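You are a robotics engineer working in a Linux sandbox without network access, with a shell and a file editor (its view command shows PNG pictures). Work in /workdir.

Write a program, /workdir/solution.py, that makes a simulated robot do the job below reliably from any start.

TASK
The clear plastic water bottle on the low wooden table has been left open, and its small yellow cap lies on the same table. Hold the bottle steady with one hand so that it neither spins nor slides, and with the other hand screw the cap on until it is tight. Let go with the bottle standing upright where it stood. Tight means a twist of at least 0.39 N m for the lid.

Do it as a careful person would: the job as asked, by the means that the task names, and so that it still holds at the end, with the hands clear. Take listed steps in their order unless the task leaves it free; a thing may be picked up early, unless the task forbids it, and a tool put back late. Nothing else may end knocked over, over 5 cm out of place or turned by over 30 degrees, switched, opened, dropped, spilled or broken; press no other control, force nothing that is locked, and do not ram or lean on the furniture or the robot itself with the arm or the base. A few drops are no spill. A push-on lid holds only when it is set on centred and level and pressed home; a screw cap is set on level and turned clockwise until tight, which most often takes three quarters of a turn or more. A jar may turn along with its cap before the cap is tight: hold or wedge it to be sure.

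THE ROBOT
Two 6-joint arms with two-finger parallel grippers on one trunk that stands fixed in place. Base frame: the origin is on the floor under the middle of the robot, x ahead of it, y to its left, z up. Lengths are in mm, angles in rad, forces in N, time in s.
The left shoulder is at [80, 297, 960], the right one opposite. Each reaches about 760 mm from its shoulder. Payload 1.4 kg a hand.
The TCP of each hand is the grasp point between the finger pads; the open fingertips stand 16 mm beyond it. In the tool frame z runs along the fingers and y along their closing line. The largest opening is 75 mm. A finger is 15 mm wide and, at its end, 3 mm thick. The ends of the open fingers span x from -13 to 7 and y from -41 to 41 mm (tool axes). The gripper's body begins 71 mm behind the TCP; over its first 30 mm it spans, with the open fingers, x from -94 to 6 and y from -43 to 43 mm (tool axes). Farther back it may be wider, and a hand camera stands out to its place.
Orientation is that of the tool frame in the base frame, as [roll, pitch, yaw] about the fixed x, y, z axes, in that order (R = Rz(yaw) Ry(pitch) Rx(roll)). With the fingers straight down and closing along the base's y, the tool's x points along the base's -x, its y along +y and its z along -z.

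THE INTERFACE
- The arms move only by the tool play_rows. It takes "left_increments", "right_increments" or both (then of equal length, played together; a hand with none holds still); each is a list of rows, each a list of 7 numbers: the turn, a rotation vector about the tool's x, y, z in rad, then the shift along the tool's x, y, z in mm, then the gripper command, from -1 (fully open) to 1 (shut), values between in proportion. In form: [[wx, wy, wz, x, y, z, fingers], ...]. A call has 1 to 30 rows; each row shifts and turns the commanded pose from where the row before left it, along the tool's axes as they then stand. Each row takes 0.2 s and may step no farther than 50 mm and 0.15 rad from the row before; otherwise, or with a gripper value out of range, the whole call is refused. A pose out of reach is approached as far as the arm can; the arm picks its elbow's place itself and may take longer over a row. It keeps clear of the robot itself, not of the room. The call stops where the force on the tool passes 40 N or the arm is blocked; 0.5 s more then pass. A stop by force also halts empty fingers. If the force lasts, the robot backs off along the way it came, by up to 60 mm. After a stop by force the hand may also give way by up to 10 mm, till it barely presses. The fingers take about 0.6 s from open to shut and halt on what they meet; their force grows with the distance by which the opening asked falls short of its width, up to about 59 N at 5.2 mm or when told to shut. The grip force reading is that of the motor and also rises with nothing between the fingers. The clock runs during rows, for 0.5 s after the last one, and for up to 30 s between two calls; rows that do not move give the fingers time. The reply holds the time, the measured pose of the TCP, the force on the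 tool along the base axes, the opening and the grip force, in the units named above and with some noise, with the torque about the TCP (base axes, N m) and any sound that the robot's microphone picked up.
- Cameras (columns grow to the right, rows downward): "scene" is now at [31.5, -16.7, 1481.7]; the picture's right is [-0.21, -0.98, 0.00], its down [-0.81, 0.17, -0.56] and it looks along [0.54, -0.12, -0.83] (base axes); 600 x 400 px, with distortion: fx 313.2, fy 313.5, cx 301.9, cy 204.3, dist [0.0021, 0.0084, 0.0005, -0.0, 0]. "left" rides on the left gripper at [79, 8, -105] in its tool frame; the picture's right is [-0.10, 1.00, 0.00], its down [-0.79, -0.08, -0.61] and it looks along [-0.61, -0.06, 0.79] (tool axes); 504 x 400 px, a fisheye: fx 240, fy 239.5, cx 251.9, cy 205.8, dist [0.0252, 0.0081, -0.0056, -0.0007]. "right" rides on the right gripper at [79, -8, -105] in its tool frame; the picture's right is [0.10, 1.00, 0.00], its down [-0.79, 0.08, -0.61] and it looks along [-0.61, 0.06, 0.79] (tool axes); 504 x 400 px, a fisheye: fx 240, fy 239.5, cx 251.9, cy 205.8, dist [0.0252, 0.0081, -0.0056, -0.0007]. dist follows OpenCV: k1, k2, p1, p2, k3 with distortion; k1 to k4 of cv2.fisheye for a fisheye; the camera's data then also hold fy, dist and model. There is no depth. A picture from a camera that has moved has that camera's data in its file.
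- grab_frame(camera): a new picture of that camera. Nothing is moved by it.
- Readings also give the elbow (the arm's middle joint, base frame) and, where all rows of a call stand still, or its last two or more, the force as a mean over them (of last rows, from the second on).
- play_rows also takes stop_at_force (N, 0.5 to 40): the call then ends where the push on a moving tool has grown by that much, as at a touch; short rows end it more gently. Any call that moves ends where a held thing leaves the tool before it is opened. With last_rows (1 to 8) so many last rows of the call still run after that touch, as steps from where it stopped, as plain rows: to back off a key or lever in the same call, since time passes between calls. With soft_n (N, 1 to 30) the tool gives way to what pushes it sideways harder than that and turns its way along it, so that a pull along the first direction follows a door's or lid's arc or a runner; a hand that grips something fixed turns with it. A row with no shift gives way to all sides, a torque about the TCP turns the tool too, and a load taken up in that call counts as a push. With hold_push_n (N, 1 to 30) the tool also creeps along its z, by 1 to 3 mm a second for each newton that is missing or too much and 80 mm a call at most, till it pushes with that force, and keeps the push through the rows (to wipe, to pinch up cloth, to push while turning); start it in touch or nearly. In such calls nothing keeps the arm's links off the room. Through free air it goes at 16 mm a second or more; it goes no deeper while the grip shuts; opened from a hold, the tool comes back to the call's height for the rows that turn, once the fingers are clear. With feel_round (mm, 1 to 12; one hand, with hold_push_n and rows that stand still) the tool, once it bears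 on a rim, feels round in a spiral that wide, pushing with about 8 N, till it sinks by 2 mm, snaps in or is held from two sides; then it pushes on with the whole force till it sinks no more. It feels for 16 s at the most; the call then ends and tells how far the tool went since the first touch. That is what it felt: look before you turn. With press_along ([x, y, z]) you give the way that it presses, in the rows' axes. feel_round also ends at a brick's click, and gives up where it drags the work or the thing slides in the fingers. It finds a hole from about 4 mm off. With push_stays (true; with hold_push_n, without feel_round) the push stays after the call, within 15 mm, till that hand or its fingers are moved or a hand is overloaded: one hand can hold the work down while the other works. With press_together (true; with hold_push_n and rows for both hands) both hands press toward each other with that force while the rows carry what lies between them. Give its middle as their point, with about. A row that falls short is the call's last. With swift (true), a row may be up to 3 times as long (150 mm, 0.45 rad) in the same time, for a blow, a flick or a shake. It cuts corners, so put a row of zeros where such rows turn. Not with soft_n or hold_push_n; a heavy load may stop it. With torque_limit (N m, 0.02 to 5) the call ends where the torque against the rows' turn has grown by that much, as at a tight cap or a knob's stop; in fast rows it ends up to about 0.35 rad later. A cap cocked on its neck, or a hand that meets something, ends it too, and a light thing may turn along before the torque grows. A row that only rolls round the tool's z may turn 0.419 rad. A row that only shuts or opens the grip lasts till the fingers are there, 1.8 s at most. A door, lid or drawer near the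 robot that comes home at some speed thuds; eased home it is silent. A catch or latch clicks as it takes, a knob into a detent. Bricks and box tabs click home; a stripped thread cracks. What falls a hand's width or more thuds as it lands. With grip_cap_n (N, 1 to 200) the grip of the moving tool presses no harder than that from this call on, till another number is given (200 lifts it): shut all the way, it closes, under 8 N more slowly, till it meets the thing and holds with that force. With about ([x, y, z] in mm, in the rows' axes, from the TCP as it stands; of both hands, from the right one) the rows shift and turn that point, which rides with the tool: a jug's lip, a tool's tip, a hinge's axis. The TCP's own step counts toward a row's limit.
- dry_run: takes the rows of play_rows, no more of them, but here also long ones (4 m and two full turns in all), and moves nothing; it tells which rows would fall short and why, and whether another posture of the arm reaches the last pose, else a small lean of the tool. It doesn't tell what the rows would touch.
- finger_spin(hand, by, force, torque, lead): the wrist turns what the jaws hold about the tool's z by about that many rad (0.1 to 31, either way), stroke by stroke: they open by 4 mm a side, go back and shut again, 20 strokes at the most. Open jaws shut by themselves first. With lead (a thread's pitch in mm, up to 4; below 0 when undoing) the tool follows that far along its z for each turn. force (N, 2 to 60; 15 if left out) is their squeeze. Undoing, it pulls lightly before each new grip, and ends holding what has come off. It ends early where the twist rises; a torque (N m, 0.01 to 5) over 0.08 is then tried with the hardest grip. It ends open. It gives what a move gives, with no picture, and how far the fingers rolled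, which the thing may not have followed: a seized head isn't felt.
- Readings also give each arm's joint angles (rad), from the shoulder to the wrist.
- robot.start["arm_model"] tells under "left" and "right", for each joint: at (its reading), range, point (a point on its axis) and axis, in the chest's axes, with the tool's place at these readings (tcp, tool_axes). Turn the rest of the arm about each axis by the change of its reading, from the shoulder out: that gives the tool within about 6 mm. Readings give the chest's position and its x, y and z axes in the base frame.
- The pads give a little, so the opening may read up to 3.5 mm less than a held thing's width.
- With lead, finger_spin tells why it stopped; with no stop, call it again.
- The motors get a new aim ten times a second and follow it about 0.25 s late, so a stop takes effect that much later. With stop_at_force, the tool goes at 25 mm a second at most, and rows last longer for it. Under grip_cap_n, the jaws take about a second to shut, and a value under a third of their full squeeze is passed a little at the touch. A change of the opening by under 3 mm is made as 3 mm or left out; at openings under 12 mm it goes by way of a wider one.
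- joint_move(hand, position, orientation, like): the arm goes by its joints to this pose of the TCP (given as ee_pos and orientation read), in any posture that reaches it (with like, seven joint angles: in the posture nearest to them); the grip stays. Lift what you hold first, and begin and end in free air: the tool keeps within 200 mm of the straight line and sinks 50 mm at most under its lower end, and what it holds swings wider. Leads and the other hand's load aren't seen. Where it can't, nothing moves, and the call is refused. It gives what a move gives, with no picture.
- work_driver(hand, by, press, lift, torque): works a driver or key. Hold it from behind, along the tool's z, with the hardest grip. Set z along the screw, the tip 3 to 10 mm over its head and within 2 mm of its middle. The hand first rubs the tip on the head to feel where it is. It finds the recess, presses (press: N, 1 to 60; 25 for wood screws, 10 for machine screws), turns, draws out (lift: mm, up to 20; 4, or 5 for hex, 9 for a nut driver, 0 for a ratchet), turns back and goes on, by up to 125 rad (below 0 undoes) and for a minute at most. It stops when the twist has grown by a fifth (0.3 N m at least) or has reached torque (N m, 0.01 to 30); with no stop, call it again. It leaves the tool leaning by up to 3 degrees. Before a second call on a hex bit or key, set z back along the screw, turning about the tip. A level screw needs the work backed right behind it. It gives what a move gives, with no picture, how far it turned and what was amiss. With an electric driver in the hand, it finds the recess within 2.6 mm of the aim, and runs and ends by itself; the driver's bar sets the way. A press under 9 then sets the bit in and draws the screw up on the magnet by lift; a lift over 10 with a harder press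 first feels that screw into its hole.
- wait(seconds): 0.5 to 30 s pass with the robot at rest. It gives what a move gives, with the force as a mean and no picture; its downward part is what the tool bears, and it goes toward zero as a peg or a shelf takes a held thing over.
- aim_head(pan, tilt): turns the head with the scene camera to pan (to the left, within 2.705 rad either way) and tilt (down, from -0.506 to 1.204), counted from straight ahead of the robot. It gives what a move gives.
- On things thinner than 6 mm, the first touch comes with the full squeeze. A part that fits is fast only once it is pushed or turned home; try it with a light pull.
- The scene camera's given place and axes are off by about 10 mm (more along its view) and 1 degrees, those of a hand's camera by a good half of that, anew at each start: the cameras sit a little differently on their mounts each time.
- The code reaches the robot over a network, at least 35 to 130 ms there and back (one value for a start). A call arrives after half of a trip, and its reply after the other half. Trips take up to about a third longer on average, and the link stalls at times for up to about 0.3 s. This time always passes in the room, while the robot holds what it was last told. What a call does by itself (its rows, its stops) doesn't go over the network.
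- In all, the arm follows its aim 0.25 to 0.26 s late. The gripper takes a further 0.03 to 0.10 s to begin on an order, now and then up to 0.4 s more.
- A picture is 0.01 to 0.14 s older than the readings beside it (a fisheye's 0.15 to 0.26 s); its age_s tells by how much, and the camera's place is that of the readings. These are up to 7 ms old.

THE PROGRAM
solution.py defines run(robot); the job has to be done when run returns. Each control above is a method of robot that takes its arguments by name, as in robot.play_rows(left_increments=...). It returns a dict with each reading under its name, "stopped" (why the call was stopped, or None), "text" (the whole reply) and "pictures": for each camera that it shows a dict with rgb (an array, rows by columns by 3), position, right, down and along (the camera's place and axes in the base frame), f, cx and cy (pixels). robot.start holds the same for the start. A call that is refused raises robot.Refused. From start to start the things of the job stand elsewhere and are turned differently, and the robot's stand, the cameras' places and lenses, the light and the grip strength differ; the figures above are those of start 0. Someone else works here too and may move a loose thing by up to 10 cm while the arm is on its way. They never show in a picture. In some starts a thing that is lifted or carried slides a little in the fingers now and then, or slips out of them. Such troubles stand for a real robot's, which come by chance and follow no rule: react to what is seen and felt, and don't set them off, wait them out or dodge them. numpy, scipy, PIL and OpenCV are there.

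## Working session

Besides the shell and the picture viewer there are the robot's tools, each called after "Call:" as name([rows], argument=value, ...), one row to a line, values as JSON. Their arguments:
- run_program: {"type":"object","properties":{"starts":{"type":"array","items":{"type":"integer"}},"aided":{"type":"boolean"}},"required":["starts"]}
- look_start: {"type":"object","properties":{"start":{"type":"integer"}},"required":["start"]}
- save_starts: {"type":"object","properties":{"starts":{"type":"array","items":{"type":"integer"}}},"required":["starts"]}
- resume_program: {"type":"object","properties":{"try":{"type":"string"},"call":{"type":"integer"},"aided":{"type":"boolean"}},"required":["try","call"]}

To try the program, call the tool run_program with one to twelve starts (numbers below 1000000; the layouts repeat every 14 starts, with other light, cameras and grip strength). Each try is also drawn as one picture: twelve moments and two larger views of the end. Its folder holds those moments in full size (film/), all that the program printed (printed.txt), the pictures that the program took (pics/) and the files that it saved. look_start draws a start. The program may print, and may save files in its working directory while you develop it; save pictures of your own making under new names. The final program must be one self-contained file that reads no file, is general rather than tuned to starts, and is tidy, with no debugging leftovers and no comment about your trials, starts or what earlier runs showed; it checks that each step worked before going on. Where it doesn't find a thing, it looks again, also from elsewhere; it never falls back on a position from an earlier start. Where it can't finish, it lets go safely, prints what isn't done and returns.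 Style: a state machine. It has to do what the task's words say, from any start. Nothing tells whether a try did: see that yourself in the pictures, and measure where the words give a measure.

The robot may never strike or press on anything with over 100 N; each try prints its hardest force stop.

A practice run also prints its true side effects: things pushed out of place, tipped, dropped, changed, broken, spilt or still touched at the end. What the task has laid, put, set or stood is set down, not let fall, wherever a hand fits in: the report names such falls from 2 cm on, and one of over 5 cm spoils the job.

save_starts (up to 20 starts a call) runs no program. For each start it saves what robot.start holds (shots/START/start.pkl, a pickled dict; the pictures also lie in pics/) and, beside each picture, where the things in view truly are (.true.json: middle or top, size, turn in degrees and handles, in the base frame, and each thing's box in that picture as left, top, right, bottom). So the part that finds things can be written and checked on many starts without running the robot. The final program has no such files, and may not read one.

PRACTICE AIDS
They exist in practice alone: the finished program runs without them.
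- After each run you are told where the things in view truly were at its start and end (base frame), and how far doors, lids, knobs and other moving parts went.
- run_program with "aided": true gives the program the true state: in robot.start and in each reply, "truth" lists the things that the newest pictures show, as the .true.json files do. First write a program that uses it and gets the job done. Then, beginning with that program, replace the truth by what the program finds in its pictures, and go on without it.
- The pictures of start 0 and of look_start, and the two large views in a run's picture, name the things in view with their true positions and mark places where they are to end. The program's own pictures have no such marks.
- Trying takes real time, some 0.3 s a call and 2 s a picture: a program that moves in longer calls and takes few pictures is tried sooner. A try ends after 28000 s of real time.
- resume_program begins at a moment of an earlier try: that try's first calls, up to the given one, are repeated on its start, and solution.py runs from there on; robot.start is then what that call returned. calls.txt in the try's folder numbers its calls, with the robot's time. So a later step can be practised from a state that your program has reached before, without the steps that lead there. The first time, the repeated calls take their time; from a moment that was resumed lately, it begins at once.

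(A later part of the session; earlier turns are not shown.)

```bash
cd /workdir/dev; ls -la; cat mk.sh; cat p0_head.py; cat p1_vision.py
```

```text
total 200
drwxr-xr-x 2 agent agent  4096 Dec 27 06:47 .
drwxr-xr-x 8 agent agent  4096 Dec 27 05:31 ..
-rw-r--r-- 1 agent agent  6776 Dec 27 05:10 core0.py
-rw-r--r-- 1 agent agent  3564 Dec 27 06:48 dbg.py
-rw-r--r-- 1 agent agent  1285 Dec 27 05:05 e1.py
-rw-r--r-- 1 agent agent   711 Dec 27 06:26 e10.py
-rw-r--r-- 1 agent agent   973 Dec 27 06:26 e11.py
-rw-r--r-- 1 agent agent   812 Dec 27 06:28 e12.py
-rw-r--r-- 1 agent agent  1328 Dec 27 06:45 e13.py
-rw-r--r-- 1 agent agent   945 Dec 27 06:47 e14.py
-rw-r--r-- 1 agent agent  1180 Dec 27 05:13 e2.py
-rw-r--r-- 1 agent agent  1305 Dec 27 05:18 e3.py
-rw-r--r-- 1 agent agent  1131 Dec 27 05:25 e4.py
-rw-r--r-- 1 agent agent  1503 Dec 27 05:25 e5.py
-rw-r--r-- 1 agent agent  1548 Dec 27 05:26 e6.py
-rw-r--r-- 1 agent agent   688 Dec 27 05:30 e7.py
-rw-r--r-- 1 agent agent  1343 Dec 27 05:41 e8.py
-rw-r--r-- 1 agent agent   332 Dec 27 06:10 e9.py
-rw-r--r-- 1 agent agent  3742 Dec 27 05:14 fing.py
-rw-r--r-- 1 agent agent  3663 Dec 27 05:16 fing2.py
-rw-r--r-- 1 agent agent  3672 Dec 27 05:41 lib.py
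-rw-r--r-- 1 agent agent  3156 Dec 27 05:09 manh.py
-rwxr-xr-x 1 agent agent   128 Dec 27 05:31 mk.sh
-rw-r--r-- 1 agent agent  1266 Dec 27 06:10 off.py
-rw-r--r-- 1 agent agent  1720 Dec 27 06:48 p0_head.py
-rw-r--r-- 1 agent agent 19809 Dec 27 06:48 p1_vision.py
-rw-r--r-- 1 agent agent  9914 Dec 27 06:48 p2_hand.py
-rw-r--r-- 1 agent agent 19821 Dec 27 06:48 p3_job.py
-rw-r--r-- 1 agent agent  1147 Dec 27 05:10 x1.py
-rw-r--r-- 1 agent agent  1460 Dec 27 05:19 x2.py
-rw-r--r-- 1 agent agent  3448 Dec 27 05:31 x3.py
-rw-r--r-- 1 agent agent  1115 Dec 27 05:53 x4.py
-rw-r--r-- 1 agent agent  4790 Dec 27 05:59 x5.py
-rw-r--r-- 1 agent agent  5294 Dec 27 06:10 x6.py
-rw-r--r-- 1 agent agent  1215 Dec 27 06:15 x7.py
-rw-r--r-- 1 agent agent  5315 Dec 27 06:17 x8.py
#!/bin/bash
cd /workdir/dev; cat p0_head.py p1_vision.py p2_hand.py "$@" > ../solution.py; python3 -m py_compile ../solution.py
"""Screw the yellow cap onto the open water bottle.

Lengths are in mm, angles in rad, and poses in the base frame unless a name says otherwise.
"""
import copy
from collections import Counter
from functools import cached_property

import cv2
import numpy as np
from scipy import ndimage
from scipy.optimize import least_squares
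from scipy.spatial.transform import Rotation

UP = np.array([0.0, 0.0, 1.0])
DEG = np.pi / 180

# The things of the job; heights count from the bottle's foot.
CAP_RADIUS, CAP_HEIGHT = 15.8, 13.0
BOTTLE_RADIUS, BOTTLE_HEIGHT = 32.0, 213.0
COLLAR_RADIUS, COLLAR_WIDTH, COLLAR_LEVEL = 15.3, 3.0, 198.0
LABEL_BAND_LEVEL = 63.0

# The hand, in tool axes; a finger's y counts outward from its pad.
FULL_OPENING = 75.0
FINGER_OUTLINE = np.array([[6, 6.7, -8], [6, 2.6, 15], [6, 1.8, 16], [4, 0, 16], [-6, 0, 14], [-20.5, 0, -4]])
FINGER_SAMPLES = (10, 1, 2, 2, 10)


FINGER_CORNER = np.array([6.0, 0.0, 16.0])
HAND_HALF_WIDTH = 45.0
RIGHT_SHOULDER = np.array([80.0, -297.0, 960.0])

# The left hand takes the bottle from the side, low down; the right hand leans so that its camera looks level.
BOTTLE_AZIMUTH, BOTTLE_TILT, BOTTLE_GRIP_LEVEL, BOTTLE_SQUEEZE = -68 * DEG, 65 * DEG, 70.0, 35.0
CAP_TILT, SET_ON_AZIMUTH = 45 * DEG, 48 * DEG
PICK_OPENING, REGRIP_OPENING, CARRY_SQUEEZE, TURN_SQUEEZE = 50.0, 60.0, 40.0, 60.0

# Bare neck between collar and cap: the most that shows under a seated cap, and under one that is screwed home.
SEATED_GAP, HOME_GAP = 7.0, 4.0
SEATED_LEVEL = 15.5  # the cap's middle over the collar's, once it has dropped off the rim
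# Twists in N m: the cap is tight from 0.39 on, and the readings are coarse.
AIMED_TWIST, TWIST_LIMIT, TWIST_PER_TURN = 0.55, 0.7, 0.03 / DEG
# ---------------------------------------------------------------- geometry

def unit(v):
    v = np.asarray(v, float)
    return v / np.maximum(np.linalg.norm(v, axis=-1, keepdims=True), 1e-12)


def turn(rotation_vector):
    return Rotation.from_rotvec(rotation_vector).as_matrix()


def turn_vector(matrix):
    return Rotation.from_matrix(matrix).as_rotvec()


def circle(radius, angles, axis=UP):
    """Points of a circle about the origin, square to an axis that is nearly upright."""
    first = unit(np.cross([0.0, 1.0, 0.0], axis))
    angles = np.asarray(angles)[..., None]
    return radius * (np.cos(angles) * first + np.sin(angles) * np.cross(axis, first))


# ---------------------------------------------------------------- pictures

class View:
    """A picture of a hand's fisheye camera and the pose that it is taken to have."""

    def __init__(self, picture):
        self.rgb = np.ascontiguousarray(picture["rgb"])
        self.origin = np.array(picture["position"], float)
        axes = np.array([picture["right"], picture["down"], picture["along"]], float).T
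        self.axes = Rotation.from_matrix(axes).as_matrix()
        self.focal = np.array([picture["f"], picture["fy"]], float)
        self.centre = np.array([picture["cx"], picture["cy"]], float)
        self.lens = np.r_[np.asarray(picture["dist"], float)[3::-1], 1.0]

    def placed(self, origin, axes):
        view = copy.copy(self)
        view.origin, view.axes = origin, axes
        return view

    def project(self, points):
        local = (np.asarray(points, float) - self.origin) @ self.axes
        side = np.hypot(local[..., 0], local[..., 1]) + 1e-9
        angle = np.arctan2(side, local[..., 2])
        scale = angle * np.polyval(self.lens, angle ** 2) / side
        return local[..., :2] * scale[..., None] * self.focal + self.centre

    def rays(self, pixels):
        flat = (np.asarray(pixels, float) - self.centre) / self.focal
        bent = np.linalg.norm(flat, axis=-1, keepdims=True) + 1e-9
        angle = bent
        for _ in range(6):
            angle = bent / np.polyval(self.lens, angle ** 2)
        return np.concatenate([flat * np.sin(angle) / bent, np.cos(angle)], -1) @ self.axes.T

    def shows(self, pixels, margin=2):
        size = np.array(self.rgb.shape[1::-1])
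        inside = np.all((pixels > margin) & (pixels < size - 1 - margin), axis=-1)
        return inside & (np.linalg.norm((pixels - self.centre) / self.focal, axis=-1) < 1.09)

    @cached_property
    def colours(self):
        return cv2.GaussianBlur(self.rgb.astype(np.float32), (0, 0), 0.6)

    @cached_property
    def shade(self):
        return np.sqrt(self.colours.mean(-1) + 4)

    @cached_property
    def yellow(self):
        """How far blue falls short of green, whatever the brightness."""
        _, green, blue = cv2.split(self.colours)
        return (green - blue) / (green + blue + 20)

    @cached_property
    def green(self):
        red, green, blue = cv2.split(self.colours)
        return (green - np.maximum(red, blue)) / (green + 20)

    @cached_property
    def on_hand(self):
        """The pixels that the camera's own gripper may cover."""
        region = np.zeros(self.rgb.shape[:2], np.uint8)
        corners = [(50, 400), (45, 280), (155, 150), (350, 150), (460, 280), (455, 400)]
        cv2.fillPoly(region, [np.array(corners)], 1)
        region &= self.colours.max(-1) < 80
        region[330:, 110:395] = 1
        return cv2.dilate(region, np.ones((7, 7))) > 0


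def sample(image, pixels):
    return ndimage.map_coordinates(image, [pixels[..., 1], pixels[..., 0]], order=1, mode="nearest")


def find_edges(image, pixels, normals, reach):
    """Along each normal: how far off the steepest rise of the image lies, and how steep it is."""
    steps = np.arange(-reach - 0.5, reach + 0.51, 0.25)
    profiles = sample(image, pixels[:, None] + normals[:, None] * steps[:, None])
    slopes, steps = profiles[:, 4:] - profiles[:, :-4], steps[2:-2]
    steepest = slopes.max(1)
    near = np.abs(steps - steps[slopes.argmax(1)][:, None]) < 2
    weights = np.clip(slopes - 0.5 * steepest[:, None], 0, None) * near
    return (weights * steps).sum(1) / (weights.sum(1) + 1e-9), steepest


def true_axes(view, search):
    """The camera's axes as the room's level and upright edges tell them, and how firmly (inverse covariance)."""
    grey = (255 * (cv2.cvtColor(view.rgb, cv2.COLOR_RGB2GRAY) / 255.0) ** 0.75).astype(np.uint8)
    grey = cv2.resize(grey, None, fx=2, fy=2, interpolation=cv2.INTER_CUBIC)
    found = cv2.createLineSegmentDetector(cv2.LSD_REFINE_STD, 0.6, 0.8, 1.2).detect(grey)[0]
    ends = np.zeros((0, 2, 2)) if found is None else (found.reshape(-1, 2, 2) + 0.5) / 2 - 0.5
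    along = ends[:, :1] + (ends[:, 1:] - ends[:, :1]) * np.linspace(0, 1, 7)[:, None]
    hidden = (sample(view.on_hand.astype(np.float32), along) > 0.5) | ~view.shows(along, 0)
    lengths = np.linalg.norm(ends[:, 0] - ends[:, 1], axis=1)
    keep = (lengths > 12) & (hidden.mean(1) < 0.3)
    if keep.sum() < 15:
        return view.axes, np.zeros((3, 3))
    first, last, lengths = view.rays(ends[keep, 0]), view.rays(ends[keep, 1]), lengths[keep]
    normals, middles = unit(np.cross(first, last)), unit(first + last)
    noise = np.hypot(0.004, 1.2 / lengths ** 1.5)

    def slants(rotations):
        back = np.swapaxes(rotations, -1, -2)
        levers = np.sqrt(np.maximum(1 - (middles @ back) ** 2, 0.02))
        return normals @ back / levers, levers

    grid = np.arange(-search, search + 1e-6, DEG)
    trials = turn(np.stack(np.meshgrid(grid, grid, grid), -1).reshape(-1, 3))
    misses = np.abs(slants(trials)[0]).min(-1) / np.hypot(noise, 0.012)
    rotation = trials[(np.exp(-0.5 * misses ** 2) @ np.minimum(lengths, 80)).argmax()]
    for width in (3, 3, 2.5, 2, 2, 2, 2, 2):
        errors, levers = slants(rotation)
        own = np.arange(len(errors)), np.abs(errors).argmin(1)
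        jacobian = np.cross(normals @ rotation.T, np.eye(3)[own[1]]) / levers[own][:, None]
        weights = (noise * (1 + (errors[own] / (width * noise)) ** 2)) ** -2
        firmness = jacobian.T @ (jacobian * weights[:, None])
        rotation = turn(-np.linalg.solve(firmness + 100 * np.eye(3), jacobian.T @ (weights * errors[own]))) @ rotation
    return rotation @ view.axes, firmness


def camera_shift(view, opening):
    """How far the camera sits off its given place, by the outline of its own fingers. The view is in tool axes."""
    points, tangents = [], []
    for side in (-1, 1):
        corners = (FINGER_OUTLINE + [0, opening / 2, 0]) * [1, side, 1]
        for start, end, count in zip(corners, corners[1:], FINGER_SAMPLES):
            points += [start + (end - start) * (i + 0.5) / count for i in range(count)]
            tangents += [side * unit(end - start)] * count
    points, tangents = np.array(points), np.array(tangents)
    along = unit(view.project(points + tangents) - view.project(points))
    normals = np.stack([-along[:, 1], along[:, 0]], -1)

    across, deep = np.arange(-12, 12.1, 1), np.arange(-27, 27.1, 1.5)
    trials = np.stack(np.meshgrid(across, across, deep), -1).reshape(-1, 3) @ view.axes.T
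    pixels = view.project(points - trials[:, None])
    contrast = sample(view.shade, pixels + 1.5 * normals) - sample(view.shade, pixels - 1.5 * normals)
    shift = trials[np.tanh(contrast / 2).mean(1).argmax()]
    for reach in (3, 2, 2):
        pixels = view.project(points - shift)
        offsets, steepness = find_edges(view.shade, pixels, normals, reach)
        edges, weights = pixels + normals * offsets[:, None], np.clip(steepness / 1.5, 0, 1)
        fit = least_squares(lambda s: ((edges - view.project(points - s)) * normals).sum(1) * weights,
                            shift, loss="soft_l1", f_scale=0.3)
        shift = fit.x
    return shift if np.mean((np.abs(fit.fun) < 0.7) & (weights > 0.3)) > 0.7 else None


def cap_outline(view, centre, axis):
    """Points of the cap, from its middle, that form its outline in the view, and the outward normals there."""
    angles = np.linspace(0, 2 * np.pi, 72, endpoint=False)
    half = CAP_HEIGHT / 2
    rims = ((CAP_RADIUS, -half), (CAP_RADIUS, half - 1.2), (CAP_RADIUS - 1.2, half))
    body = np.vstack([circle(radius, angles, axis) + level * axis for radius, level in rims])
    pixels = view.project(centre + body)
    hull = cv2.convexHull(pixels.astype(np.float32), returnPoints=False).ravel()
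    hull = np.r_[hull, hull[0]]
    path = np.r_[0, np.cumsum(np.linalg.norm(np.diff(pixels[hull], axis=0), axis=1))]
    marks = np.linspace(0, path[-1], 80, endpoint=False)
    points = np.stack([np.interp(marks, path, body[hull, i]) for i in range(3)], -1)
    pixels = view.project(centre + points)
    along = unit(np.roll(pixels, -1, 0) - np.roll(pixels, 1, 0))
    normals = np.stack([along[:, 1], -along[:, 0]], -1)
    return points, normals * np.sign(((pixels - pixels.mean(0)) * normals).sum(1))[:, None]


def near_side(view, centre, axis, angles):
    """Outward directions round an axis, at these angles from the one that faces the camera."""
    toward = view.origin - centre
    return circle(1.0, np.arctan2(toward[1], toward[0]) + np.asarray(angles) * DEG, axis)


def with_normals(view, centre, points, outward):
    return points, unit(view.project(centre + points + outward) - view.project(centre + points))


def skirt_outline(view, centre, axis):
    """The cap's near lower edge, which shows even when fingers hold its sides."""
    points = CAP_RADIUS * near_side(view, centre, axis, np.linspace(-72, 72, 40)) - CAP_HEIGHT / 2 * axis
    return with_normals(view, centre, points, -axis)


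def capped_outline(view, centre, axis):
    """The collar's near lower edge and the sides of the cap that sits over it, from the collar's middle."""
    rim = COLLAR_RADIUS * near_side(view, centre, axis, np.linspace(-60, 60, 24)) - COLLAR_WIDTH / 2 * axis
    graze = np.arccos(CAP_RADIUS / np.linalg.norm((view.origin - centre)[:2])) / DEG
    outward = near_side(view, centre, axis, np.repeat([-graze, graze], 12))
    sides = CAP_RADIUS * outward + np.tile(np.linspace(6.5, 12.5, 12), 2)[:, None] * axis
    return with_normals(view, centre, np.r_[rim, sides], np.r_[np.tile(-axis, (24, 1)), outward])


def fit_outline(view, outline, centre, axis=UP, ways=np.eye(3), hinge=np.zeros(3), reaches=(4, 3, 2, 2)):
    """Fit a yellow thing's outline by moving it along the given ways and tipping it about the hinge.

    Returns its middle, its axis and the share of the outline that was found.
    """
    for reach in reaches:
        points, normals = outline(view, centre, axis)
        pixels = view.project(centre + points)
        offsets, steepness = find_edges(-view.yellow, pixels, normals, reach)
        edges = pixels + normals * offsets[:, None]
        weights = np.clip(steepness / 0.06, 0, 1) * view.shows(pixels)

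        def misses(x):
            moved = view.project(centre + x[1:] @ ways + points @ turn(hinge * x[0] * DEG).T)
            return np.r_[((edges - moved) * normals).sum(1) * weights, 0.01 * x]

        fit = least_squares(misses, np.zeros(len(ways) + 1), loss="cauchy", f_scale=0.2 * reach)
        centre, axis = centre + fit.x[1:] @ ways, turn(hinge * fit.x[0] * DEG) @ axis
    return centre, axis, float(np.mean((np.abs(fit.fun[:len(points)]) < 0.9) & (weights > 0.4)))


def thin_parts(image, size):
    size = int(size) // 2 * 2 + 5
    return cv2.morphologyEx(image, cv2.MORPH_TOPHAT, cv2.getStructuringElement(cv2.MORPH_ELLIPSE, (size, size)))


def collar_scores(view, centres):
    """How much like the bottle's yellow collar the view looks at each of these places (0 to 1)."""
    toward = view.origin - centres
    thin = thin_parts(view.yellow, 2 * COLLAR_WIDTH * view.focal[0] / np.median(np.linalg.norm(toward, axis=1)))
    thin = np.tanh(thin / 0.12) * ~view.on_hand
    ring = circle(1.0, np.arctan2(toward[:, 1], toward[:, 0])[:, None] + np.linspace(-95, 95, 15) * DEG)
    pixels = view.project(centres[:, None] + COLLAR_RADIUS * ring)
    below = view.project(centres[:, None] + (COLLAR_RADIUS + 3) * ring - 3.5 * UP)
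    above = view.project(centres[:, None] + (COLLAR_RADIUS - 3) * ring + 4.5 * UP)
    ridge = sample(thin, pixels) - 0.5 * (sample(thin, below) + sample(thin, above))
    return (ridge * view.shows(pixels)).mean(1)


def around_ray(view, point, across, deep):
    """Trial places about a point: close together across the line of sight, and more sparsely along it."""
    ray = unit(point - view.origin)
    side = unit(np.cross(ray, view.axes[:, 1]))
    step = np.linalg.norm(point - view.origin) / view.focal[0]
    near = np.arange(-across, across + step, 1.3 * step)
    trials = np.stack(np.meshgrid(near, near, np.linspace(-deep, deep, 7)), -1).reshape(-1, 3)
    return point + trials @ np.array([side, np.cross(ray, side), ray])


def fit_collar(view, centre, hidden=None):
    """Fit the side of the collar that faces the camera: its middle, and how well it matches (0 to 1)."""
    centre = np.array(centre, float)
    toward = view.origin - centre
    around = np.repeat(np.linspace(-105, 105, 61) * DEG, 5)
    ring = circle(1.0, np.arctan2(toward[1], toward[0]) + around)
    points = COLLAR_RADIUS * ring + np.tile(np.linspace(-0.4, 0.4, 5) * COLLAR_WIDTH, 61)[:, None] * UP
    facing = np.abs((ring * unit(toward - points)).sum(1)) + 0.15
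    shadings = facing * np.array([np.ones_like(around), np.sin(around), np.cos(around), np.sin(2 * around)])
    _, green, blue = cv2.split(view.colours)
    thin = thin_parts(green - blue, 3 * COLLAR_WIDTH * view.focal[0] / np.linalg.norm(toward))
    match = 0.0
    for _ in range(2):
        pixels = view.project(centre + points)
        if not view.shows(pixels).all():
            return centre, 0.0
        mask = np.zeros(thin.shape, np.uint8)
        mask[tuple(pixels.round().astype(int).T[::-1])] = 1
        mask = cv2.dilate(mask, cv2.getStructuringElement(cv2.MORPH_ELLIPSE, (9, 9))) > 0
        rows, columns = np.nonzero(mask if hidden is None else mask & ~hidden)
        if len(rows) < 50:
            return centre, 0.0
        seen = thin[rows, columns] / (thin[rows, columns].std() + 1e-6)
        xs, ys = np.arange(columns.min(), columns.max() + 1), np.arange(rows.min(), rows.max() + 1)

        def misses(x):
            at = view.project(centre + x[:3] + points)
            in_x, in_y = (np.exp(-0.5 * ((grid - at[:, [i]]) / x[3]) ** 2) for i, grid in enumerate((xs, ys)))
            drawn = ((in_y.T * shadings[:, None]) @ in_x)[:, rows - ys[0], columns - xs[0]]
            basis = np.c_[drawn.T, np.ones(len(seen))]
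            return basis @ np.linalg.lstsq(basis, seen, rcond=None)[0] - seen

        fit = least_squares(misses, [0, 0, 0, 1.1], bounds=([-15, -15, -15, 0.5], [15, 15, 15, 2.0]),
                            loss="soft_l1", f_scale=0.4, xtol=1e-3, ftol=1e-4, max_nfev=25)
        centre, match = centre + fit.x[:3], 1 - float(np.mean(fit.fun ** 2))
    return centre, match


def seek_collar(view, guess, across=20.0, deep=15.0):
    trials = around_ray(view, guess, across, deep)
    return fit_collar(view, trials[collar_scores(view, trials).argmax()])


def outline_scores(view, outline, centres):
    """How well a yellow thing's outline shows at each of these places, which lie in about one direction."""
    points, normals = (part[::2] for part in outline(view, centres.mean(0), UP))
    pixels = view.project(centres[:, None] + points)
    outside = np.max([sample(view.yellow, pixels + step * normals) for step in (2, 6, 10)], axis=0)
    return (np.tanh((sample(view.yellow, pixels - 2 * normals) - outside) / 0.2) * view.shows(pixels)).mean(1)


def seek(view, outline, guess, across=20.0, deep=15.0):
    """Find an outline near a guess: its middle, and the share of it that was found."""
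    trials = around_ray(view, guess, across, deep)
    scores = outline_scores(view, outline, trials)
    centre, _, match = fit_outline(view, outline, trials[scores.argmax()], reaches=(3, 2, 2))
    return centre, match if scores.max() > 0.3 else 0.0


def gap_over_collar(view, collar):
    """How much of the clear neck shows between the collar and the cap's lower edge."""
    levels = np.arange(-3, 22, 0.2)
    ring = COLLAR_RADIUS * near_side(view, collar, UP, np.linspace(-35, 35, 15))
    profile = sample(view.yellow, view.project(collar + ring + levels[:, None, None] * UP)).mean(1)
    low, full = profile[levels < 3].argmax(), profile[levels > 3].max()
    share = np.clip((full - profile) / (full - min(profile.min(), 0.1)) * 1.5 - 0.25, 0, 1)
    on_cap = ndimage.maximum_filter1d(share, 25, origin=-12, mode="nearest") < 0.5
    return 0.2 * float(share[low:low + on_cap[low:].argmax() + 10].sum()) if on_cap[low:].any() else np.inf


def on_table_side(points):
    """Whether places lie in front of the robot, where its hands can work."""
    x, y, z = np.moveaxis(points, -1, 0)
    return (x > 200) & (x < 720) & (np.abs(y) < 450) & (z > 250) & (z < 900)


def find_cap(view, level=None):
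    """Search the whole picture for the cap; level is the height of its middle, where that is known."""
    blobs = cv2.GaussianBlur(thin_parts(view.yellow * ~view.on_hand, 70), (0, 0), 3)
    rows, columns = np.nonzero((blobs == ndimage.maximum_filter(blobs, 15)) & (blobs > 0.1))
    order = np.argsort(-blobs[rows, columns])[:25]
    best, best_score = None, 0.55
    for ray in view.rays(np.c_[columns, rows][order]):
        places = view.origin + ray * np.geomspace(110, 900, 24)[:, None]
        places = places[on_table_side(places) & (True if level is None else np.abs(places[:, 2] - level) < 45)]
        if len(places):
            guess = places[outline_scores(view, cap_outline, places).argmax()]
            trials = around_ray(view, guess, 9.0, 0.1 * np.linalg.norm(guess - view.origin))
            scores = outline_scores(view, cap_outline, trials)
            if scores.max() > best_score:
                best, best_score = trials[scores.argmax()], scores.max()
    if best is None:
        return None
    centre, _, match = fit_outline(view, cap_outline, best, reaches=(3, 2, 2))
    return centre if match > 0.6 else None


def label_scores(view, collars):
    """How well the green band at the label's foot shows under each of these places of the collar (0 to 1)."""
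    toward = view.origin - collars
    ring = circle(BOTTLE_RADIUS, np.arctan2(toward[:, 1], toward[:, 0])[:, None] + np.linspace(-70, 70, 11) * DEG)
    pixels = view.project(collars[:, None] + ring + (LABEL_BAND_LEVEL - COLLAR_LEVEL) * UP)
    green = np.tanh(cv2.dilate(np.clip(view.green, 0, None), np.ones((7, 3))) / 0.08)
    return (sample(green, pixels) * view.shows(pixels)).mean(1)


def find_bottle(view, level):
    """Search the whole picture for the bottle's collar, which lies at about this height."""
    thin = thin_parts(view.yellow, 6) * ~view.on_hand
    near_yellow = cv2.dilate((thin > 0.08).astype(np.uint8), np.ones((15, 15)))[::3, ::3]
    rays = view.rays(3 * np.argwhere(near_yellow)[:, ::-1])
    found = []
    for distance in np.geomspace(170, 650, 20):
        places = view.origin + rays * distance
        places = places[on_table_side(places) & (np.abs(places[:, 2] - level) < 35)]
        if len(places):
            scores = collar_scores(view, places) * label_scores(view, places)
            found.append((scores.max(), places[scores.argmax()]))
    best, best_score = None, 0.1
    for _, guess in sorted(found, key=lambda one: -one[0])[:5]:
        trials = around_ray(view, guess, 6.0, 0.06 * np.linalg.norm(guess - view.origin))
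        scores = collar_scores(view, trials) * label_scores(view, trials)
        if scores.max() > best_score:
            best, best_score = trials[scores.argmax()], scores.max()
    return best
```

```bash
cd /workdir/dev; cat p2_hand.py; cat dbg.py
```

```text
# ---------------------------------------------------------------- hands

def heading(azimuth):
    return np.array([np.cos(azimuth), np.sin(azimuth), 0.0])


def pointing(azimuth, tilt):
    """Tool axes with the closing line level and the fingers raised by tilt from straight down, toward azimuth."""
    return turn(azimuth * UP) @ turn([0.0, -tilt, 0.0]) @ np.diag([-1.0, 1.0, -1.0])


class Blocked(Exception):
    """A hand could not get where it was sent."""


class Link:
    """The robot and its newest readings."""

    def __init__(self, robot):
        self.robot, self.readings = robot, robot.start

    def call(self, control, **arguments):
        self.readings = getattr(self.robot, control)(**arguments)
        return self.readings


class Hand:
    """One arm with its gripper and camera. It learns from each picture how far its readings lean."""

    # Unknown turns: of each joint, of the tool on the wrist, and the play, which is new after each move.
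    LEAN_SPREAD = np.array([0.5, 0.7, 0.1, 0.7, 3, 3, 3] + [0.4] * 3 + [0.35] * 3) * DEG
    # How far friction keeps each joint behind its command.
    DEAD_BANDS = np.array([0.18, 0.56, 0.0, 0.23, 0.37, 0.21, 0.19]) * DEG

    def __init__(self, link, side):
        self.link, self.side = link, side
        self.joints = link.robot.start["arm_model"][side]
        self.opening = FULL_OPENING
        self.leans, self.doubt = np.zeros(13), np.diag(self.LEAN_SPREAD ** 2)
        view = View(link.robot.start["pictures"][side])
        self.given_place = self.read_axes.T @ (view.origin - self.position)
        self.camera_axes = self.read_axes.T @ view.axes
        self.shifts = []
        self.aim, self.slack = (self.position, self.read_axes), np.zeros(7)

    def reading(self, name):
        return np.array(self.link.readings[f"{self.side}_{name}"], float)

    @property
    def position(self):
        return self.reading("ee_pos")

    @property
    def width(self):
        return float(self.reading("width"))

    @property
    def azimuth(self):
        return np.arctan2(self.axes[1, 2], self.axes[0, 2])

    @property
    def read_axes(self):
        return Rotation.from_euler("xyz", self.reading("orientation")).as_matrix()

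    @property
    def jacobian(self):
        """The tool's shift and turn for a turn of each joint."""
        rotation, shift, points, axes = np.eye(3), np.zeros(3), [], []
        for at, point, axis, angle in zip(self.joints["at"], self.joints["point"], self.joints["axis"],
                                          self.reading("joint angles")):
            points.append(rotation @ point + shift)
            axes.append(rotation @ axis)
            rotation = rotation @ turn(np.multiply(axis, angle - at))
            shift = points[-1] - rotation @ point
        return np.c_[np.cross(axes, rotation @ self.joints["tcp"] + shift - points), axes].T

    @property
    def lean_axes(self):
        return np.c_[self.jacobian[3:], self.read_axes, np.eye(3)]

    @property
    def lag(self):
        """The shift and turn by which the tool trails its command."""
        return np.r_[self.aim[0] - self.position, turn_vector(self.aim[1] @ self.read_axes.T)]

    @property
    def axes(self):
        return turn(self.lean_axes @ self.leans) @ self.read_axes

    def to_base(self, point):
        return self.position + self.axes @ point

    def to_tool(self, point):
        return (point - self.position) @ self.axes

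    def look(self):
        """A picture taken at rest, placed where the camera truly is."""
        self.link.call("wait", seconds=0.5)
        view = View(self.link.robot.grab_frame(camera=self.side)["pictures"][self.side])
        if len(self.shifts) < 3 and self.opening > FULL_OPENING - 1:
            shift = camera_shift(view.placed(self.given_place, self.camera_axes), self.width)
            self.shifts += [] if shift is None else [shift]
        self.learn_lean(view)
        place = self.given_place + (np.median(self.shifts, axis=0) if self.shifts else 0)
        return view.placed(self.to_base(place), self.axes @ self.camera_axes)

    def learn_lean(self, view):
        self.leans[10:], self.doubt[10:], self.doubt[:, 10:] = 0, 0, 0
        self.doubt[10:, 10:] = np.diag(self.LEAN_SPREAD[10:] ** 2)
        model, expected = self.lean_axes, self.axes @ self.camera_axes
        spread = model @ self.doubt @ model.T
        search = np.clip(np.ceil(3 * np.sqrt(spread.diagonal().max()) / DEG), 2, 10) * DEG
        seen, firmness = true_axes(view.placed(view.origin, expected), search)
        surprise = turn_vector(seen @ expected.T)
        weight = np.linalg.inv(spread + 2 * np.linalg.inv(firmness + np.eye(3)) + (0.15 * DEG) ** 2 * np.eye(3))
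        if surprise @ weight @ surprise < 30:
            gain = self.doubt @ model.T @ weight
            self.leans, self.doubt = self.leans + gain @ surprise, self.doubt - gain @ model @ self.doubt

    def increments(self, rows):
        fingers = 1 - 2 * self.opening / FULL_OPENING
        return {f"{self.side}_increments": [[*map(float, row), fingers] for row in rows]}

    def play(self, rows, **options):
        """Play rows (turn and shift) with the present opening; returns whether they ended early."""
        for first in range(0, len(rows), 30):
            part = rows[first:first + 30]
            reply = self.link.call("play_rows", **self.increments(part), **options)
            if reply["stopped"] or "out of reach" in reply["text"]:
                self.aim = self.position, self.read_axes
                return True
            for row in part:
                self.aim = self.aim[0] + self.aim[1] @ row[3:], self.aim[1] @ turn(row[:3])
        return False

    def rows(self, steps):
        """Rows for these steps, each a shift and a turn in base axes."""
        axes, rows = self.read_axes, []
        for step in steps:
            rows.append(np.r_[step[3:] @ axes, step[:3] @ axes])
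            axes = turn(step[3:]) @ axes
        return rows

    def gap(self, position, axes):
        return np.r_[position - self.position, turn_vector(axes @ self.axes.T)]

    def in_joints(self, motion):
        return np.linalg.lstsq(self.jacobian, motion, rcond=None)[0]

    def take_up(self, motion):
        """The step that takes up the dead band of each joint that this motion turns."""
        travel = self.in_joints(motion)
        loose = self.DEAD_BANDS - np.sign(travel) * self.slack
        return self.jacobian @ (loose * np.clip(travel / (0.12 * DEG), -1, 1))

    def follow(self, steps, **options):
        lag, position, axes = self.lag, self.position, self.axes
        ended = self.play(self.rows([self.take_up(np.sum(steps, axis=0)), *steps]), **options)
        moved = -self.in_joints(self.gap(position, axes))
        slack = self.slack + self.in_joints(self.lag - lag) + np.where(np.abs(moved) > 0.25 * DEG, np.sign(moved), 0)
        self.slack = np.clip(slack, -self.DEAD_BANDS, self.DEAD_BANDS)
        return ended

    def shift(self, motion, stride=30.0):
        count = int(np.ceil(max(np.linalg.norm(motion[:3]) / stride, np.linalg.norm(motion[3:]) / 0.1, 1e-6)))
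        return self.follow([motion / count] * count)

    def move(self, position, axes, stride=30.0):
        """Go straight to a pose. If something is in the way, come back and raise Blocked."""
        origin = self.position, self.axes
        if self.shift(self.gap(position, axes), stride) or np.linalg.norm(position - self.position) > 25:
            self.shift(self.gap(*origin), stride)
            raise Blocked(f"the {self.side} hand could not get through")

    def reaches(self, poses):
        """Whether the arm can go through these poses without meeting its limits or the robot itself."""
        before = [(self.position, self.axes), *poses]
        steps = [np.r_[end[0] - start[0], turn_vector(end[1] @ start[1].T)] for start, end in zip(before, poses)]
        return "fall short" not in self.link.robot.dry_run(**self.increments(self.rows(steps)))["text"]

    def settle(self, position, axes, within=1.2, level=0.6 * DEG, tries=7):
        """Move on until the readings agree with the goal; returns how far off it stays."""
        for _ in range(tries):
            gap = self.gap(position, axes)
            if np.linalg.norm(gap[3:]) < level:
                if np.linalg.norm(gap[:3]) < within:
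                    break
                gap[3:] = 0
            if self.shift(gap, stride=5.0):
                break
        return float(np.linalg.norm(position - self.position))

    def grip(self, opening, force=200.0):
        self.opening = opening
        self.play(np.zeros((4, 6)), grip_cap_n=force)


class Spot:
    """Where a thing is, as one hand has seen it. A picture tells its bearing far better than its range."""

    def __init__(self, position, spread):
        self.position, self.doubt, self.seen_from = np.array(position, float), spread ** 2 * np.eye(3), None

    def update(self, view, position, range_error=0.025, roam=0.5):
        """Take in a sighting; returns False if it is so far off that the thing must have moved."""
        distance, ray = np.linalg.norm(position - view.origin), unit(position - view.origin)
        travel = 0.0 if self.seen_from is None else np.linalg.norm(view.origin - self.seen_from)
        doubt = self.doubt + (roam + 0.015 * travel) ** 2 * np.eye(3)
        along = distance * range_error * max(1.0, distance / 170)
        noise = (0.004 * distance) ** 2 * np.eye(3) + along ** 2 * np.outer(ray, ray)
        surprise, weight = position - self.position, np.linalg.inv(doubt + noise)
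        self.seen_from = view.origin
        if surprise @ weight @ surprise > 40:
            self.position, self.doubt = position, noise
            return False
        gain = doubt @ weight
        self.position, self.doubt = self.position + gain @ surprise, doubt - gain @ doubt
        return True


# ---- development only
import pickle, traceback
np.set_printoptions(precision=1,suppress=True,linewidth=200)
LOG=[]; TAG=['']; CALLS=[]; EV=[]; TRUTH={}
class Proxy:
    def __init__(s,robot): s._r=robot
    def __getattr__(s,n): return getattr(s._r,n)
    def grab_frame(s,**a):
        r=s._r.grab_frame(**a); TRUTH.clear()
        TRUTH.update({t['name']:(t['centre'],t['yaw'],t['tilt']) for t in r.get('truth') or [] if t['name'] in('lid','water bottle')})
        return r
    def dry_run(s,**a):
        r=s._r.dry_run(**a); EV.append((TAG[0],len(LOG),len(CALLS),'dry',r['text'][:200])); return r
_look=Hand.look
def look(self):
    v=_look(self); r=self.link.readings
    LOG.append(dict(tag=TAG[0],hand=self.side,view={k:getattr(v,k) for k in('rgb','origin','axes','focal','centre','lens')},p=self.position,R=self.axes,opening=self.opening,
       truth=dict(TRUTH),call=len(CALLS),r={k:x for k,x in r.items() if k not in('pictures','text','arm_model','truth')}))
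    EV.append((TAG[0],len(LOG),len(CALLS),'look',(self.side,self.position,dict(TRUTH))))
    return v
Hand.look=look
_call=Link.call
def call(self,control,**a):
    r=_call(self,control,**a)
    CALLS.append((TAG[0],control,a,{k:x for k,x in r.items() if k not in('pictures','arm_model','truth')}))
    odd=[l[:200] for l in r['text'].split('\n') if not l.startswith(('left_','right_','chest','time','right joints','left joints','head'))]
    if odd: EV.append((TAG[0],len(LOG),len(CALLS),'odd',odd))
    return r
Link.call=call
DEPTH=[0]
def traced(f,name):
    def g(*a,**k):
        DEPTH[0]+=1
        try: out=f(*a,**k)
        finally: DEPTH[0]-=1
        if not DEPTH[0]: EV.append((TAG[0],len(LOG),len(CALLS),name,(out,a[0].position.copy()) if name=='update' else out))
        return out
    return g
for n in ('find_cap','find_bottle','seek','seek_collar','fit_collar','fit_outline','gap_over_collar','label_scores'): globals()[n]=traced(globals()[n],n)
Spot.update=traced(Spot.update,'update'); Hand.settle=traced(Hand.settle,'settle')
SEQ=[]; JOB=[None]
_follow=Hand.follow
def follow(self,steps,**o):
    out=_follow(self,steps,**o); j=JOB[0]
    if TAG[0]=='set_on': EV.append((TAG[0],len(LOG),len(CALLS),'off',(self.to_base(j.held)-j.neck.position)@turn(SET_ON_AZIMUTH*UP)))
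    if TAG[0]=='turn_cap': EV.append((TAG[0],len(LOG),len(CALLS),'tq',(round(self.azimuth/DEG),self.reading('wrist_torque')[2],j.left.reading('wrist_torque')[2])))
    return out
Hand.follow=follow
def staged(f):
    def g(self):
        JOB[0]=self; TAG[0]=f.__name__; SEQ.append(f.__name__); out=f(self)
        EV.append((TAG[0],len(LOG),len(CALLS),'END',dict(held=self.held,tilt=self.held_tilt and round(self.held_tilt/DEG,1),twist=round(float(self.twist),2),stroke=self.stroke and np.array(self.stroke)/DEG,neck=self.neck and self.neck.position)))
        return out
    g.__name__=f.__name__; return g
for n in ('survey locate_bottle hold_bottle locate_cap take_cap find_neck aim_cap set_on turn_cap regrip check_home let_go put_cap_back stand_down undo_cap').split():
    if hasattr(Job,n): setattr(Job,n,staged(getattr(Job,n)))
def run(robot):
    for x in (LOG,CALLS,EV,SEQ): x.clear()
    try: Job(Proxy(robot)).run()
    finally:
        print(' '.join(SEQ).replace('turn_cap regrip','T').replace('aim_cap set_on','S').replace('survey locate_bottle hold_bottle locate_cap take_cap find_neck','..'))
        pickle.dump(LOG,open('log.pkl','wb')); pickle.dump(EV,open('ev.pkl','wb'))
        pickle.dump(({k:x for k,x in robot.start.items() if k!='pictures'},CALLS),open('calls.pkl','wb'))
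```

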